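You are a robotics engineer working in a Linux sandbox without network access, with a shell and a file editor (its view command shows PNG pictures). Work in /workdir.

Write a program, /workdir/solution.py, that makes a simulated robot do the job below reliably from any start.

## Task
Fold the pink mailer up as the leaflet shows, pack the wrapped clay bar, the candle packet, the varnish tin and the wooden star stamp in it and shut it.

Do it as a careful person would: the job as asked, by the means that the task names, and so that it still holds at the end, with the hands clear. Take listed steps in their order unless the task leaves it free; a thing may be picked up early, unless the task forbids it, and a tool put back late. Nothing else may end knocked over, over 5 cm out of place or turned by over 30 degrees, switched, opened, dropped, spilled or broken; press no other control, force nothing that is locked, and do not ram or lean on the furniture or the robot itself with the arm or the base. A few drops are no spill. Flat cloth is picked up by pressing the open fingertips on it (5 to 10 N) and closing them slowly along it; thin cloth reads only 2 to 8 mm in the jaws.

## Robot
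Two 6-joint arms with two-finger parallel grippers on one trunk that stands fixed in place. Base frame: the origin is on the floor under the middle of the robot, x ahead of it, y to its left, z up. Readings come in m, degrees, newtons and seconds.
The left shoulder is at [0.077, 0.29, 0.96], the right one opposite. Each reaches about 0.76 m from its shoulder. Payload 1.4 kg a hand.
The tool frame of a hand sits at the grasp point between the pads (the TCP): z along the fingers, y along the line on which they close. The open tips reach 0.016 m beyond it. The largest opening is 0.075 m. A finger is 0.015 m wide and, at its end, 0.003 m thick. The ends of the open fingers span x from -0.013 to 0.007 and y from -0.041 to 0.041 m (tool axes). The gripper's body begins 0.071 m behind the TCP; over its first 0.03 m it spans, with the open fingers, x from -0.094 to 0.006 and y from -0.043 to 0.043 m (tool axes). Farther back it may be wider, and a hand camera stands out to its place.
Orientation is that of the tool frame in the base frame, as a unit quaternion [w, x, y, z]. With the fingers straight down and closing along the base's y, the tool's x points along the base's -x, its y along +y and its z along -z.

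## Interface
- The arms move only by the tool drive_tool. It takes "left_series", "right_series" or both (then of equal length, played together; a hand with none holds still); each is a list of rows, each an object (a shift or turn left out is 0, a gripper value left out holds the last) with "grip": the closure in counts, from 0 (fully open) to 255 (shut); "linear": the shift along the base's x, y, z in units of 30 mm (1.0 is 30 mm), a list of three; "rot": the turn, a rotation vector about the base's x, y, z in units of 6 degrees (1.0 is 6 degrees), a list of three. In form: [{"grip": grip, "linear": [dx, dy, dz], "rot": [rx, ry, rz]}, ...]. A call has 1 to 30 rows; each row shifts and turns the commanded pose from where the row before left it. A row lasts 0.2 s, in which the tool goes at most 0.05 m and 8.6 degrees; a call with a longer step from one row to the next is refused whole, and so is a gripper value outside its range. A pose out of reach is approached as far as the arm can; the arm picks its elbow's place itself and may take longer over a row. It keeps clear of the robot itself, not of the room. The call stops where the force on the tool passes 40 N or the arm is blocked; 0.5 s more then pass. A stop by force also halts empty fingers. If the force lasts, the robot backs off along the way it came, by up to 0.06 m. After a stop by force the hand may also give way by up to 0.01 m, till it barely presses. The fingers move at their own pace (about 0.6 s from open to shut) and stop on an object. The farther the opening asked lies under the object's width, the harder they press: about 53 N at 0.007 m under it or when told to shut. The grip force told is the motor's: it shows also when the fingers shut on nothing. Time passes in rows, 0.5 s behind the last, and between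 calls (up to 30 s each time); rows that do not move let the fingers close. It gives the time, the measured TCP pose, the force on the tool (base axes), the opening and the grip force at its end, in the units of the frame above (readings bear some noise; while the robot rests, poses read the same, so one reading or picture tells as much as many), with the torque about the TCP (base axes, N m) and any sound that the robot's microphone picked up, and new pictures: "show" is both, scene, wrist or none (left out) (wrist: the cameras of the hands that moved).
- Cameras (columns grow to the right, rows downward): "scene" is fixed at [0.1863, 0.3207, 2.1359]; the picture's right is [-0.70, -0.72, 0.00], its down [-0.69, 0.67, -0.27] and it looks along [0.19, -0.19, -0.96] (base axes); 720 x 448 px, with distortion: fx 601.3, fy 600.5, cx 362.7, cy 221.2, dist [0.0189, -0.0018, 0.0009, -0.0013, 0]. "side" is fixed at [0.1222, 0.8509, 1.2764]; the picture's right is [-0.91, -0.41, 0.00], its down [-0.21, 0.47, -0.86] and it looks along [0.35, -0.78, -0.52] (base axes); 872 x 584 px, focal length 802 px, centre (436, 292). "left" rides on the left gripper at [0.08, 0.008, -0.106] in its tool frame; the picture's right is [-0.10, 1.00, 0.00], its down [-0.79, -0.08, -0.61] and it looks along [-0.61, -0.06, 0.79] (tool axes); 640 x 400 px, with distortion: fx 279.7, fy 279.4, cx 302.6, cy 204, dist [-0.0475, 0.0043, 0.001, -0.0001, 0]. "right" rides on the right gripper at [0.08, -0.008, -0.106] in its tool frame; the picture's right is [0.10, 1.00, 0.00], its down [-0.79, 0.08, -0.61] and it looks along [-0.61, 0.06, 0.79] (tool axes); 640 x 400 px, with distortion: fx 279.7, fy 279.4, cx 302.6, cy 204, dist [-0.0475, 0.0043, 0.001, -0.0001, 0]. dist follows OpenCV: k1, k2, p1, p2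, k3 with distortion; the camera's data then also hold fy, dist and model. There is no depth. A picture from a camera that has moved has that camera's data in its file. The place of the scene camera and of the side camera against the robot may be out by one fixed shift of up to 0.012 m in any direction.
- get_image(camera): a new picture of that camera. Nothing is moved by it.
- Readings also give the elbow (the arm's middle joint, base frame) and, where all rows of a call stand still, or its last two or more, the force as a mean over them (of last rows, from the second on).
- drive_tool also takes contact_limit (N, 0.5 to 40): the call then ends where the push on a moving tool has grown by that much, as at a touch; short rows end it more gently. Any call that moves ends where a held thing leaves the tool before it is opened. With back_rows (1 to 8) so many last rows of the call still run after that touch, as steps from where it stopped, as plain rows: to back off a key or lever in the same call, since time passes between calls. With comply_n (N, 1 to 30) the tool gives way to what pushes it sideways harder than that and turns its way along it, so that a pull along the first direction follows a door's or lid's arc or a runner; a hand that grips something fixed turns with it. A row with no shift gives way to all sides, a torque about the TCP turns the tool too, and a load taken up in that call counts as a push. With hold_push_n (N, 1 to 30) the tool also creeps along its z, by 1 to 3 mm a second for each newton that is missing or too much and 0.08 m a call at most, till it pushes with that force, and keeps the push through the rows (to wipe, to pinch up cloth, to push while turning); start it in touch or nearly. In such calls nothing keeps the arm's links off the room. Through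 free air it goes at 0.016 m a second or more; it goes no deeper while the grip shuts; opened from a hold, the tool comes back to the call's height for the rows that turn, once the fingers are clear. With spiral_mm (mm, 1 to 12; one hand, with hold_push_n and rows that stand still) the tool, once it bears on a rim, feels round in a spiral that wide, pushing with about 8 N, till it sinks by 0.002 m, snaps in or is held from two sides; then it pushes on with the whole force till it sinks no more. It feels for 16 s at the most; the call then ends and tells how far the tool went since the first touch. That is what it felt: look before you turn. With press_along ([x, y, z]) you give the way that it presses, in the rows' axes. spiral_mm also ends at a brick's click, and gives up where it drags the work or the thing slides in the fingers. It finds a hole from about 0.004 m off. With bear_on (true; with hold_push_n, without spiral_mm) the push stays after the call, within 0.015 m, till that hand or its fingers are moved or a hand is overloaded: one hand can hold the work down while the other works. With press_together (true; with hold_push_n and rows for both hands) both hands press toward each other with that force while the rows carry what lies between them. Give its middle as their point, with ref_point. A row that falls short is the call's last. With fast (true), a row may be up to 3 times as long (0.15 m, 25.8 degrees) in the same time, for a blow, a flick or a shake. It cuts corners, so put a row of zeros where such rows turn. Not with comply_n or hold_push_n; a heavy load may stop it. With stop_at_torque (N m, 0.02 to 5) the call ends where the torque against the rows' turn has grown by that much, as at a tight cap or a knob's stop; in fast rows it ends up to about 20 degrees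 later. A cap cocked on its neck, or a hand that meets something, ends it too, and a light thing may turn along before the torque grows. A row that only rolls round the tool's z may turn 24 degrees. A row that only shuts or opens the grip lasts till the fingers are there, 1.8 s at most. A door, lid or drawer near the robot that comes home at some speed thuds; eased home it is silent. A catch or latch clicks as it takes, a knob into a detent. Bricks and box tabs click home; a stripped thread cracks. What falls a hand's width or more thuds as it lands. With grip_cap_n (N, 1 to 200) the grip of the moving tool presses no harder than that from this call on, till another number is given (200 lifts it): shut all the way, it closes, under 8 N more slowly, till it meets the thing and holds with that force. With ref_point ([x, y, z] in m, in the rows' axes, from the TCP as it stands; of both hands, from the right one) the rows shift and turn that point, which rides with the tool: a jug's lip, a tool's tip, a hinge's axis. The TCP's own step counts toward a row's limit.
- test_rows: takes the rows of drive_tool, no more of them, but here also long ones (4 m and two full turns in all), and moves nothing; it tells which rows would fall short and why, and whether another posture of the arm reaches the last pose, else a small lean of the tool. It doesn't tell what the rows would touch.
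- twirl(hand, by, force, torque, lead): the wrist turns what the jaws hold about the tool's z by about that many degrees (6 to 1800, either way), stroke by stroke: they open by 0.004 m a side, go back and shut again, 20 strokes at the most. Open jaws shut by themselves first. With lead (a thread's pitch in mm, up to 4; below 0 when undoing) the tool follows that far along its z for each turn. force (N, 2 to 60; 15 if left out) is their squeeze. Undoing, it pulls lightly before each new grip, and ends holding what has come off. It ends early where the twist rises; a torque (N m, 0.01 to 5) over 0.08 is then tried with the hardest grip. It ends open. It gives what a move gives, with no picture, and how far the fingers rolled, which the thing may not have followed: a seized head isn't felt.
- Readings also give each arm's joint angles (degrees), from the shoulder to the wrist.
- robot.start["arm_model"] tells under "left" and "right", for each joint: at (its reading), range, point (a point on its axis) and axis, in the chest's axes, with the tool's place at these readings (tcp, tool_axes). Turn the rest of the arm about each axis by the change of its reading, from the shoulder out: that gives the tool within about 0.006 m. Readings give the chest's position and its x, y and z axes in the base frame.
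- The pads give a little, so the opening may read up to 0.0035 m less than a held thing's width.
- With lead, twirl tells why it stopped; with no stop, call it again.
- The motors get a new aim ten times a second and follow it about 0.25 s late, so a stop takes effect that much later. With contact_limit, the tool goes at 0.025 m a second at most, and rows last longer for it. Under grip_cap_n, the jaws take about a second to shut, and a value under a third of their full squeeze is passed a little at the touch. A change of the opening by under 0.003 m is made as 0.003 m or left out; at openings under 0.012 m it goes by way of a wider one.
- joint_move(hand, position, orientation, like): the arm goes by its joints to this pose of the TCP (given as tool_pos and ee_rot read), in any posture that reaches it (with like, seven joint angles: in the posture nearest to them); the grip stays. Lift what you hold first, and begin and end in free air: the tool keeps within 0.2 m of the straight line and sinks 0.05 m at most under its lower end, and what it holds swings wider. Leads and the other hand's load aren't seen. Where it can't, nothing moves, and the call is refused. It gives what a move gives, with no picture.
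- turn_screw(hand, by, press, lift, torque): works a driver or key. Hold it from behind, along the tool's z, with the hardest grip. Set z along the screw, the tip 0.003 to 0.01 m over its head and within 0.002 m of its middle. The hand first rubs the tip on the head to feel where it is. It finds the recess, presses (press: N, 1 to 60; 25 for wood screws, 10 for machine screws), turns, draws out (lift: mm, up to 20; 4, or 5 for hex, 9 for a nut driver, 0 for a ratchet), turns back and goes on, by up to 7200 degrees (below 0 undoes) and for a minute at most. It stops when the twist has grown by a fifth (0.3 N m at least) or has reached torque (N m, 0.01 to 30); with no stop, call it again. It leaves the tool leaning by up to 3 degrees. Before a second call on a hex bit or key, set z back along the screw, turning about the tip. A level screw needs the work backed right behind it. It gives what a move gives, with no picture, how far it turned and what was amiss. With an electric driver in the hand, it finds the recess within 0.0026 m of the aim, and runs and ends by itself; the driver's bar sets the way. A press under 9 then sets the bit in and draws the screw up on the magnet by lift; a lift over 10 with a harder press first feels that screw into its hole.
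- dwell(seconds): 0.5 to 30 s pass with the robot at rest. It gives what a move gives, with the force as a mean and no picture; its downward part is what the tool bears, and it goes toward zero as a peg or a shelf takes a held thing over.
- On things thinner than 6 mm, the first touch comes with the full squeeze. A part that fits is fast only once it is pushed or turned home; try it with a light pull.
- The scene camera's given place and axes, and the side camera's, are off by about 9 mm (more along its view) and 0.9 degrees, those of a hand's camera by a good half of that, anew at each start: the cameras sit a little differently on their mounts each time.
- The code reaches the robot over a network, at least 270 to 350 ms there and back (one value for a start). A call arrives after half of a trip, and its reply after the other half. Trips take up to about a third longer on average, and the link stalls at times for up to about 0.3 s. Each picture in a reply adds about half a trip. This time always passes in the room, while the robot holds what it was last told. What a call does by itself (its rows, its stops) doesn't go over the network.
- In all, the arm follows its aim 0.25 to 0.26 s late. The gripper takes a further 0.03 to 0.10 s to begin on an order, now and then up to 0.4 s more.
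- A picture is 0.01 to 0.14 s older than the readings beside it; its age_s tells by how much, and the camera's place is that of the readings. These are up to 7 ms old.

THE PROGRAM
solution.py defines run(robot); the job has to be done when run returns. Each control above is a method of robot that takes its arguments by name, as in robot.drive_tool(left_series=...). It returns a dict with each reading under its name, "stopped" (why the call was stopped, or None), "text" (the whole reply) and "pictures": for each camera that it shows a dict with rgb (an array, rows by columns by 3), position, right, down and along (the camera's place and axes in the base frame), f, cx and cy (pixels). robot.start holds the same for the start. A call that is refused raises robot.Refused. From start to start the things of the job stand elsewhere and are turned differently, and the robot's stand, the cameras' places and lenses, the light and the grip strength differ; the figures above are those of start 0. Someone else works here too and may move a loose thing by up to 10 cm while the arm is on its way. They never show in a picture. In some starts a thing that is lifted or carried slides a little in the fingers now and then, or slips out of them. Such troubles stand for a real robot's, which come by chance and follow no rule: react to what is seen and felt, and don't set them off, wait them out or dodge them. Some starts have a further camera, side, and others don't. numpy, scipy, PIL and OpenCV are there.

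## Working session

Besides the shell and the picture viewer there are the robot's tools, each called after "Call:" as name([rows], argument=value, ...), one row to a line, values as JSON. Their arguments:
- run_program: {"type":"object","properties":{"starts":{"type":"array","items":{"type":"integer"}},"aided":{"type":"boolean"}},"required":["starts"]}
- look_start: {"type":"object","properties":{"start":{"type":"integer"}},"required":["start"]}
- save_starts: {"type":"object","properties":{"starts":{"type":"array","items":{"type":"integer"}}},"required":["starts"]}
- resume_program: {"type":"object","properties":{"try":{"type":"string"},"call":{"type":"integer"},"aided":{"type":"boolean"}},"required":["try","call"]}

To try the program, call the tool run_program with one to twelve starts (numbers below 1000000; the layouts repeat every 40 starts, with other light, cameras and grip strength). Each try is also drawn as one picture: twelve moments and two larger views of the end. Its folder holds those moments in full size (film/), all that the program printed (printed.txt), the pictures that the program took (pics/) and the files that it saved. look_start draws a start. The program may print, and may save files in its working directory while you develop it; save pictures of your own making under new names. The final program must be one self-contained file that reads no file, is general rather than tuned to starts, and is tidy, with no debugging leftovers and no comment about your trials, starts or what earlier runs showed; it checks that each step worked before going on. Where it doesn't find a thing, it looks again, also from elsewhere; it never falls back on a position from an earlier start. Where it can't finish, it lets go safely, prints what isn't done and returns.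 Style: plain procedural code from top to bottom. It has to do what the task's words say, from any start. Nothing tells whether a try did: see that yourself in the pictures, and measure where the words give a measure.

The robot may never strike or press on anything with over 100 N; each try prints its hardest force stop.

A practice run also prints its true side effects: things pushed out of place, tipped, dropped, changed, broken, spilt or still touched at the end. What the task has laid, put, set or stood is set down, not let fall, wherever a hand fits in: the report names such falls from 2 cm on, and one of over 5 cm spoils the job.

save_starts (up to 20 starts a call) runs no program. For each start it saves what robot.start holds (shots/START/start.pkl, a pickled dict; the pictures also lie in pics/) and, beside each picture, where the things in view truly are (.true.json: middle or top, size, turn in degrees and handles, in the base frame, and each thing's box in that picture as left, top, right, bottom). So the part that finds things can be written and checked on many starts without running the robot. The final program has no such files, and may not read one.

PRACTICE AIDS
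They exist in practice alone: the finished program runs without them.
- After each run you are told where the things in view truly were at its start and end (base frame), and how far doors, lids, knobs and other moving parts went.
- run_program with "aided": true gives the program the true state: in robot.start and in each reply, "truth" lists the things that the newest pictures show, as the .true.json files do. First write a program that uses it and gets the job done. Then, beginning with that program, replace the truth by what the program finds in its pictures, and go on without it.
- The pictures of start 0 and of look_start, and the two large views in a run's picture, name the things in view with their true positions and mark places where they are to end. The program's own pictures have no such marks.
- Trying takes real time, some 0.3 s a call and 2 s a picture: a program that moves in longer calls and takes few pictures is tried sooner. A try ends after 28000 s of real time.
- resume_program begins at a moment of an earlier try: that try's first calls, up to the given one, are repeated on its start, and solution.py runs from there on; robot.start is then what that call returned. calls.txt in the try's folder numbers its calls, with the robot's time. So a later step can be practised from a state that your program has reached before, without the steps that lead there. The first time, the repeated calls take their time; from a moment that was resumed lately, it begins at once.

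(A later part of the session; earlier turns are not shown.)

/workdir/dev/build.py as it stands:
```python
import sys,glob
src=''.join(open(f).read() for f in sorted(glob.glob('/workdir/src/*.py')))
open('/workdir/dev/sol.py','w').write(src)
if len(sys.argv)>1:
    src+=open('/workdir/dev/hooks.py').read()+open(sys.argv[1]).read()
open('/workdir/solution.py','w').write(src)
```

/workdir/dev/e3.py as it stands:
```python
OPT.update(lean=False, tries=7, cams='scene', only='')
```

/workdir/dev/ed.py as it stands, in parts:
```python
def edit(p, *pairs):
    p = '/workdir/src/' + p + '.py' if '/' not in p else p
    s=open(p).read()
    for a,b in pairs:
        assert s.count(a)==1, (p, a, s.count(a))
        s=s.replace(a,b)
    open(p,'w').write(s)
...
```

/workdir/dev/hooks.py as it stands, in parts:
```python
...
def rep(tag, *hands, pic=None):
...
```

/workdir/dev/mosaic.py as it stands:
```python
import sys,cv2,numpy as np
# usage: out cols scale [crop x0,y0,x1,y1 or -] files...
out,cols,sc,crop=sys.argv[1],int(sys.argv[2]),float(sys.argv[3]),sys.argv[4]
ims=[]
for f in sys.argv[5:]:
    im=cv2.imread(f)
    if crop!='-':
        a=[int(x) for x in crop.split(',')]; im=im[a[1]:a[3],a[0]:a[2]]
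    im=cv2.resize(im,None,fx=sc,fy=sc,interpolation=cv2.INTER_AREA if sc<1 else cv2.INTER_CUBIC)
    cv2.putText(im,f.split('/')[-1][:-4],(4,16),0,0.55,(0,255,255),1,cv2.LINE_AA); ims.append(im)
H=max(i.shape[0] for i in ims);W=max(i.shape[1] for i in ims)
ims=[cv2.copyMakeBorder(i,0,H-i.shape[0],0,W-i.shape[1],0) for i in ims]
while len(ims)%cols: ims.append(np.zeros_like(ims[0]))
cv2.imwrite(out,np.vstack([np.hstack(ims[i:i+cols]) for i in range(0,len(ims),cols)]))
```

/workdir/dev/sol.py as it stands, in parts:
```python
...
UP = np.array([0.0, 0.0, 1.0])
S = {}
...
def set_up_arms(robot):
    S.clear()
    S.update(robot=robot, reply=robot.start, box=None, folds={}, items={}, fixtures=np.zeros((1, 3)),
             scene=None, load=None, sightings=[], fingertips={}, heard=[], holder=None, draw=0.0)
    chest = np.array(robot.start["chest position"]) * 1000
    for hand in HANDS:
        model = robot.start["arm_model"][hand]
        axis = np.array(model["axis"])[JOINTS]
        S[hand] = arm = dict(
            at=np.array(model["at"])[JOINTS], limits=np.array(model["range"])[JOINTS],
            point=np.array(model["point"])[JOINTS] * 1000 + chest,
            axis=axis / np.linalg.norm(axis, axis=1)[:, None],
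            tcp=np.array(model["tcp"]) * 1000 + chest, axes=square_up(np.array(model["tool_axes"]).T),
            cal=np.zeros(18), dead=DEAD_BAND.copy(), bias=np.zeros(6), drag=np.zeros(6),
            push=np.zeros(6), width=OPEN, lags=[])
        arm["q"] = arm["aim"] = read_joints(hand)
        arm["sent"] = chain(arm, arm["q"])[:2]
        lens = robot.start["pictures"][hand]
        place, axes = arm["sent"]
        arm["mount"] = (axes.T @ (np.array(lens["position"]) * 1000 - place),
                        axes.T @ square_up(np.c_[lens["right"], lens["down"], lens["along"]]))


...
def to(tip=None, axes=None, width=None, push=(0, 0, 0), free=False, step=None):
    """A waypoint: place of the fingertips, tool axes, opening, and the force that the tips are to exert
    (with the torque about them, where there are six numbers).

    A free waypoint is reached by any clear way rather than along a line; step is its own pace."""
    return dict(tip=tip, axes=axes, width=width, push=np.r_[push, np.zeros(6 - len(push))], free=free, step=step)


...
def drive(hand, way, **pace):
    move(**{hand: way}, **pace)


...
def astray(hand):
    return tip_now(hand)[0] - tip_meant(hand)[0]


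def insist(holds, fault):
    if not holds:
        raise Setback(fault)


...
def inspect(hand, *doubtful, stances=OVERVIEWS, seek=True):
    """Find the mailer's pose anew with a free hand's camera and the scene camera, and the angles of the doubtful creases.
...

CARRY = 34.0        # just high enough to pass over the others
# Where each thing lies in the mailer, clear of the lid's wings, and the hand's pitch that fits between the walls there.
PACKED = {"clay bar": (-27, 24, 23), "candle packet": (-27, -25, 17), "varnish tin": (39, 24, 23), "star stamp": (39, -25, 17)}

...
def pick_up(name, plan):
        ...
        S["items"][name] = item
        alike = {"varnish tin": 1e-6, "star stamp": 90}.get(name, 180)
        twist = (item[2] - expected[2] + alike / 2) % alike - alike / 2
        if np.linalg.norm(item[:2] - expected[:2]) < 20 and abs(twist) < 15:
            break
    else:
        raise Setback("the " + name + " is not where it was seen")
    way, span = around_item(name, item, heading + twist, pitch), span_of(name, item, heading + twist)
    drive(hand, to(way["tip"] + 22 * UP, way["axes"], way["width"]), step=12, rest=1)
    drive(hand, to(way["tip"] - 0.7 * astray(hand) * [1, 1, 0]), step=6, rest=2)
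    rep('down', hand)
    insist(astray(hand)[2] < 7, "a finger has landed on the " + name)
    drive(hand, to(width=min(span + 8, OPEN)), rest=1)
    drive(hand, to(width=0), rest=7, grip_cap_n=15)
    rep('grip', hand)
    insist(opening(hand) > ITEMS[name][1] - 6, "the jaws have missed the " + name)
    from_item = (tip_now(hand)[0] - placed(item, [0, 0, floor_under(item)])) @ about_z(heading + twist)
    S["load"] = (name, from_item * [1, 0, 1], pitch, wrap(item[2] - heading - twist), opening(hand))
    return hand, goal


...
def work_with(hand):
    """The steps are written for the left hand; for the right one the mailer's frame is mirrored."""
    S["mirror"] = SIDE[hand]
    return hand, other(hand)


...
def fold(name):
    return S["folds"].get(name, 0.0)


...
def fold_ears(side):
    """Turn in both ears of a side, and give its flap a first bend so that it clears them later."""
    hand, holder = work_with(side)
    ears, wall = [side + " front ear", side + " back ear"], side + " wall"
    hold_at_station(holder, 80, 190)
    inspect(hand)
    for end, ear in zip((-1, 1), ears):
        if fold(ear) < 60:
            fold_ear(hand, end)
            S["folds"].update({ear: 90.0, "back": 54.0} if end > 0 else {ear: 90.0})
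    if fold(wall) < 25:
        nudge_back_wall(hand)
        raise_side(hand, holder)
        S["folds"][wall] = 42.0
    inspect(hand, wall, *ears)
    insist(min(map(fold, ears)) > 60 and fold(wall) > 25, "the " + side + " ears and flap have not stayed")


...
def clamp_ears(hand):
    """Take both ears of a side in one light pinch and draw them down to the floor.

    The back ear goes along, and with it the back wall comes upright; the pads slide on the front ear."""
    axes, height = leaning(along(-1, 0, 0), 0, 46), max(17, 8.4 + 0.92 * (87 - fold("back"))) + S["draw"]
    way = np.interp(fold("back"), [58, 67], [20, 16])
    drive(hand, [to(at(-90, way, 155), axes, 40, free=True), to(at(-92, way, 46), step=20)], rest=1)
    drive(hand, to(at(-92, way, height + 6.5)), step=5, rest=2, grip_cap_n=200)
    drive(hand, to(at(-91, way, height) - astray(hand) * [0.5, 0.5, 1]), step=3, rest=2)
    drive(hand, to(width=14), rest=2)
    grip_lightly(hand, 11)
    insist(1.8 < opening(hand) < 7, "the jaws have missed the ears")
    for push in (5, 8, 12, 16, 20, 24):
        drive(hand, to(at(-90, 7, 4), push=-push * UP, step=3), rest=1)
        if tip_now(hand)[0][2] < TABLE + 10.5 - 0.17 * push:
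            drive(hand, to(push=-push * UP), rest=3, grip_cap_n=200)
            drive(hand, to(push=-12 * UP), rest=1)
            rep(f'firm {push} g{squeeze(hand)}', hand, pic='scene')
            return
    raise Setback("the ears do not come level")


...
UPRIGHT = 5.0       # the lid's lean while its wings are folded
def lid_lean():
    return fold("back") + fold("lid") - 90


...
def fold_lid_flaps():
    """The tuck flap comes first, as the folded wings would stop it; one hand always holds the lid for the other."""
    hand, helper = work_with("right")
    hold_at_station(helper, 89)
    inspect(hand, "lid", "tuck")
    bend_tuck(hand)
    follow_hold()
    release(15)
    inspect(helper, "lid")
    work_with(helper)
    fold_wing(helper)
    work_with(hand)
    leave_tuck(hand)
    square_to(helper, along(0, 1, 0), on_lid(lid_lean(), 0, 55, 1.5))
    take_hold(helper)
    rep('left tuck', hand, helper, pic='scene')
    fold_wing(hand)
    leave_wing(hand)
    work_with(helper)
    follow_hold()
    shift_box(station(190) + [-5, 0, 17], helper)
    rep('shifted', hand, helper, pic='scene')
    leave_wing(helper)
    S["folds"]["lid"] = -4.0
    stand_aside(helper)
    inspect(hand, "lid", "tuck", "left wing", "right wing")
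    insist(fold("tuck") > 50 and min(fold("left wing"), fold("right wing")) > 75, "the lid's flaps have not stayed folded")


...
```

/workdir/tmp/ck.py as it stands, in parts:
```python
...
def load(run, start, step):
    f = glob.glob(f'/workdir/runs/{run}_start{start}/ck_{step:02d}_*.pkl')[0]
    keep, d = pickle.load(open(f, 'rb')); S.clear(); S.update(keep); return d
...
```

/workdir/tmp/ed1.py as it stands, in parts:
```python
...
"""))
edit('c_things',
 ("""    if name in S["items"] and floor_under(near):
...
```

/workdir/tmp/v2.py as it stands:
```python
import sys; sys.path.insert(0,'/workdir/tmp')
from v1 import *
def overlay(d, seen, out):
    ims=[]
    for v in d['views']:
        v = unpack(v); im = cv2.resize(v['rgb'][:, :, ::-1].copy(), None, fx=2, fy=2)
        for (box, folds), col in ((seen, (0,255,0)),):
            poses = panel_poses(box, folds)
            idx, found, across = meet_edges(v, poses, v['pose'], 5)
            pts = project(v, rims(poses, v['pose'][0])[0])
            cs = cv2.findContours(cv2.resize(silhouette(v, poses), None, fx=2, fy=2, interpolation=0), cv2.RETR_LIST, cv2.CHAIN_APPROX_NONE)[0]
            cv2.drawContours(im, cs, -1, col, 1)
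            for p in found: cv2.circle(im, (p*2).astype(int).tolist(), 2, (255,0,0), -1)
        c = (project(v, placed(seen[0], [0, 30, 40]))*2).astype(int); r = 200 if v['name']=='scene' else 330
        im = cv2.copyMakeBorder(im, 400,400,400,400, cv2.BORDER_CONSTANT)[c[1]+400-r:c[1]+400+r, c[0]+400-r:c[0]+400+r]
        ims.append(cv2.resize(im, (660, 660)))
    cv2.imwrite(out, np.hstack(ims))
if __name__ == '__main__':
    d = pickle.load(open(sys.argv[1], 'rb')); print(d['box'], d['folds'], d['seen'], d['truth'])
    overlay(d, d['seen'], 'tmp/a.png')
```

```bash
cd /workdir; python3 dev/mosaic.py tmp/a.png 2 1.0 - runs/098_start213/pics/669_scene.png runs/098_start213/pics/672_scene.png runs/098_start209/pics/622_scene.png runs/098_start209/pics/625_scene.png
```

```text
(no output)
```

View /workdir/tmp/a.png

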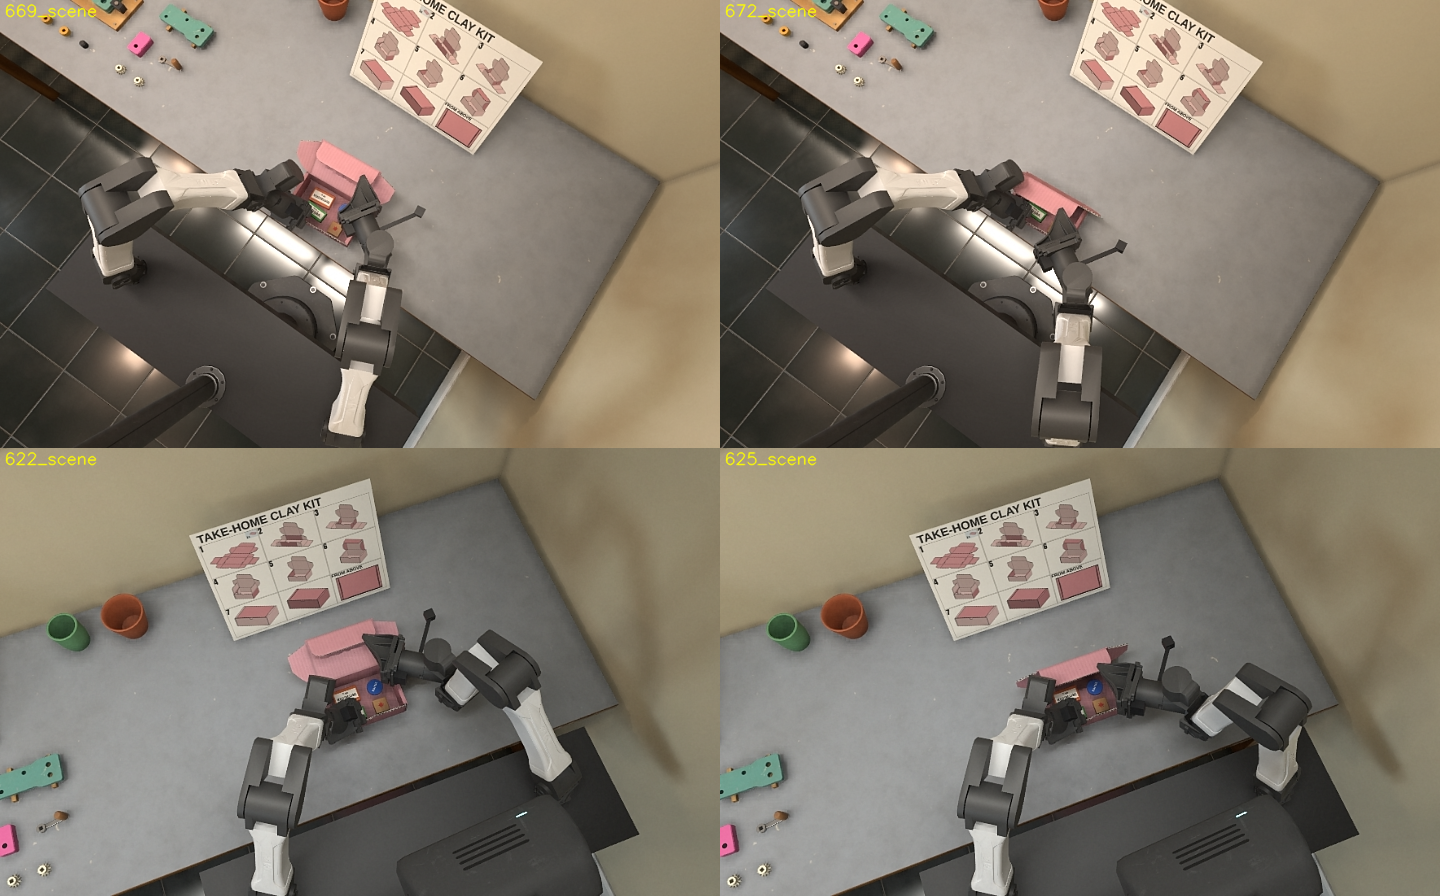

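```bash
cd /workdir; cat > tmp/k2.py <<'EOF'
import pickle,glob,sys
sys.path.insert(0,'/workdir/dev')
for r in sys.argv[1:]:
  for f in sorted(glob.glob(f'/workdir/runs/{r}_start*/v_*_inspect.pkl')):
    d=pickle.load(open(f,'rb'))
    if d['step'] in (7,8) and len(d['doubtful'])==3 and d['seen']:
        print(f.split('/')[-2][9:], f[-15:-12], [round(d['seen'][1][n]) for n in d['doubtful']], end=' | ')
EOF
python3 tmp/k2.py 094 096 098; python3 tmp/v2.py runs/098_start203/v_013_inspect.pkl
```

```text
116 011 [43, 90, 90] | 116 013 [44, 90, 90] | 117 017 [42, 90, 90] | 117 019 [44, 90, 83] | 119 010 [42, 90, 90] | 119 012 [43, 90, 90] | 120 010 [44, 90, 90] | 120 012 [44, 90, 90] | 122 012 [43, 90, 90] | 122 014 [43, 90, 90] | 124 012 [44, 90, 90] | 124 014 [44, 90, 84] | 126 014 [44, 90, 90] | 126 016 [45, 90, 90] | 127 016 [42, 90, 90] | 127 018 [45, 91, 90] | 128 011 [43, 90, 90] | 128 013 [44, 90, 89] | 131 014 [42, 90, 90] | 131 016 [41, 90, 90] | 135 010 [44, 90, 90] | 135 012 [45, 90, 82] | 154 012 [45, 90, 90] | 154 014 [44, 90, 90] | 160 010 [43, 90, 89] | 160 012 [44, 90, 83] | 161 014 [44, 90, 89] | 161 016 [43, 90, 90] | 165 011 [44, 90, 89] | 165 013 [44, 90, 90] | 167 013 [42, 90, 90] | 167 015 [44, 90, 89] | 170 013 [42, 90, 90] | 170 015 [44, 90, 90] | 173 013 [44, 90, 90] | 173 015 [43, 90, 90] | 174 014 [43, 90, 90] | 174 016 [45, 90, 78] | 176 015 [44, 90, 90] | 176 017 [45, 90, 83] | 181 012 [43, 90, 90] | 181 014 [46, 90, 90] | 182 013 [43, 90, 83] | 182 015 [43, 90, 90] | 194 012 [43, 90, 84] | 194 014 [44, 90, 90] | 195 015 [44, 90, 83] | 195 017 [44, 90, 90] | 203 013 [42, 90, 54] | 203 016 [41, 90, 66] | 203 018 [44, 90, 90] | 204 013 [44, 90, 83] | 204 015 [44, 90, 90] | 209 013 [44, 90, 84] | 209 015 [45, 90, 90] | 212 013 [42, 90, 90] | 212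 015 [44, 90, 84] | 213 015 [44, 90, 90] | 213 017 [45, 90, 90] | 214 018 [44, 90, 83] | 214 020 [44, 90, 90] | 215 015 [43, 90, 90] | 215 017 [44, 90, 90] | 216 014 [44, 90, 90] | 216 016 [44, 90, 90] | 217 012 [43, 90, 90] | 217 014 [44, 90, 90] | 224 011 [43, 90, 90] | 224 013 [43, 90, 89] | 232 010 [44, 90, 90] | 232 012 [43, 90, 90] | 234 012 [43, 90, 90] | 234 014 [45, 90, 90] | [426.   -4.8 -90.5] {'back': 67.0, 'lid': -27.0, 'front': 80, 'tuck': 0.0, 'left front ear': 90.0, 'left back ear': 90.0, 'left wall': 42.0} (array([425.5,  -5.1, -90.6]), {'left wall': np.float64(42.07459656789999), 'left front ear': np.float64(90.1640945611201), 'left back ear': np.float64(54.0), 'back': np.float64(63.31389747140423), 'lid': np.float64(-28.286691743429756), 'front': np.float64(76.80588117685971), 'tuck': np.float64(0.5928342241191519)}) (array([428.9,  -5.9, -90.6]), {'front': 80.1, 'back': 66.5, 'left front ear': 92.0, 'left top': 1.3, 'left inner': 1.4, 'right front ear': -4.1, 'right back ear': -0.6, 'right wall': 0.9, 'right top': 1.3, 'right inner': 0.2})
```

View /workdir/tmp/a.png

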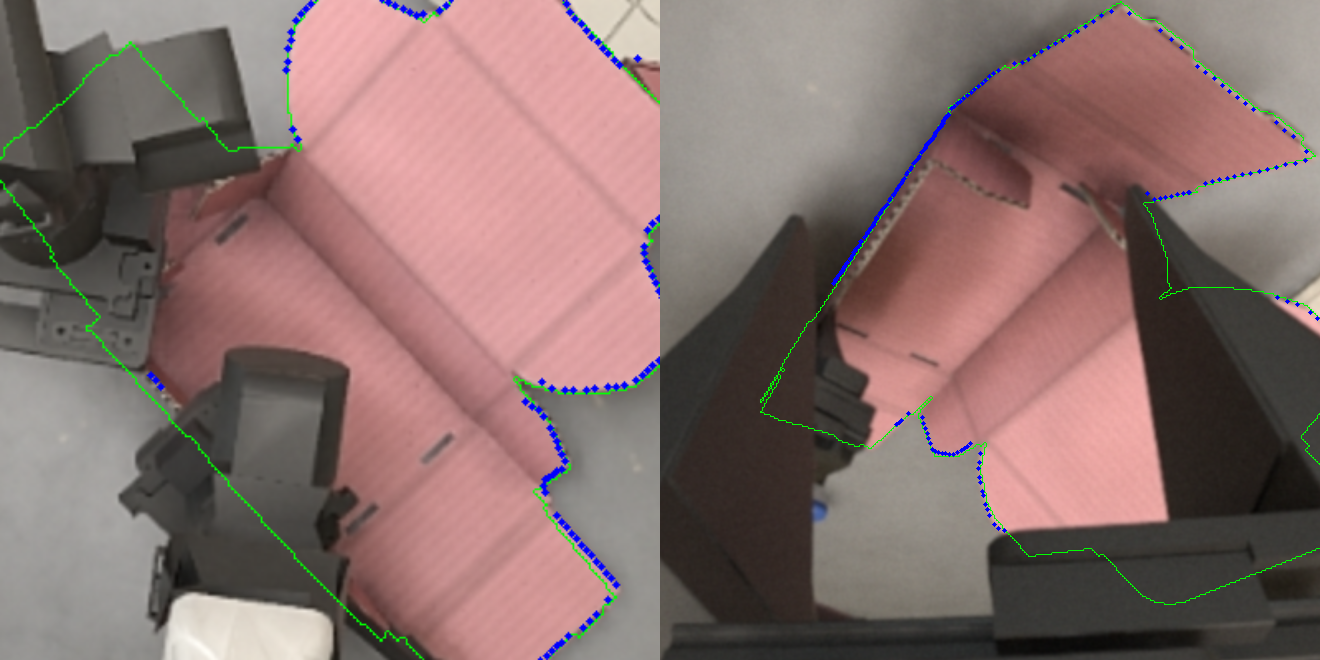

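```bash
cd /workdir; cat > tmp/e.py <<'EOF'
import sys; sys.path.insert(0,'/workdir/dev'); from ed import *
edit('d_fold',
 ("        if fold(ear) < 60:\n", "        if fold(ear) < 48:\n"),
 ("insist(min(map(fold, ears)) > 60 and", "insist(min(map(fold, ears)) > 48 and"),
 ("max(17, 8.4 + 0.92 * (87 - fold(\"back\")))", "max(17, 9.4 + 0.92 * (87 - fold(\"back\")))"))
edit('e_lid',
 ("""    inspect(helper, "lid")
    work_with(helper)
""", """    inspect(helper, "lid")
    S["folds"]["lid"] -= max(0, lid_lean() - UPRIGHT - 7)      # the hand on the tuck flap lets it lean no further
    work_with(helper)
"""))
edit('c_things',
 ("""    drive(hand, to(way["tip"] + 22 * UP, way["axes"], way["width"]), step=12, rest=1)
    drive(hand, to(way["tip"] - 0.7 * astray(hand) * [1, 1, 0]), step=6, rest=2)
    rep('down', hand)
    insist(astray(hand)[2] < 7, "a finger has landed on the " + name)
""", """    tip = way["tip"] + SIDESTEPS[S["landings"] % len(SIDESTEPS)] * way["axes"][:, 1]
    drive(hand, to(tip + 22 * UP, way["axes"], way["width"]), step=12, rest=1)
    drive(hand, to(tip - 0.7 * astray(hand) * [1, 1, 0]), step=6, rest=2)
    rep('down', hand)
    S["landings"] = S["landings"] + 1 if astray(hand)[2] >= 7 else 0
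    insist(S["landings"] == 0, "a finger has landed on the " + name)
"""),
 ("CARRY = 34.0        # just high enough to pass over the others\n",
  "CARRY = 34.0        # just high enough to pass over the others\nSIDESTEPS = (0, 0, 4, -4)       # where a finger keeps landing on a thing, the hand tries to either side\n"))
edit('a_core', ("holder=None, draw=0.0)", "holder=None, draw=0.0, landings=0)"))
EOF
python3 tmp/e.py; python3 dev/build.py dev/e3.py; python3 dev/lint.py | tail -3; diff -r src src_ctx16 | grep -c '^<'
```

```text
shadows set_up_arms in run
never used: ['_set_up']
keys read, never written: set() written, never read: set()
11
```

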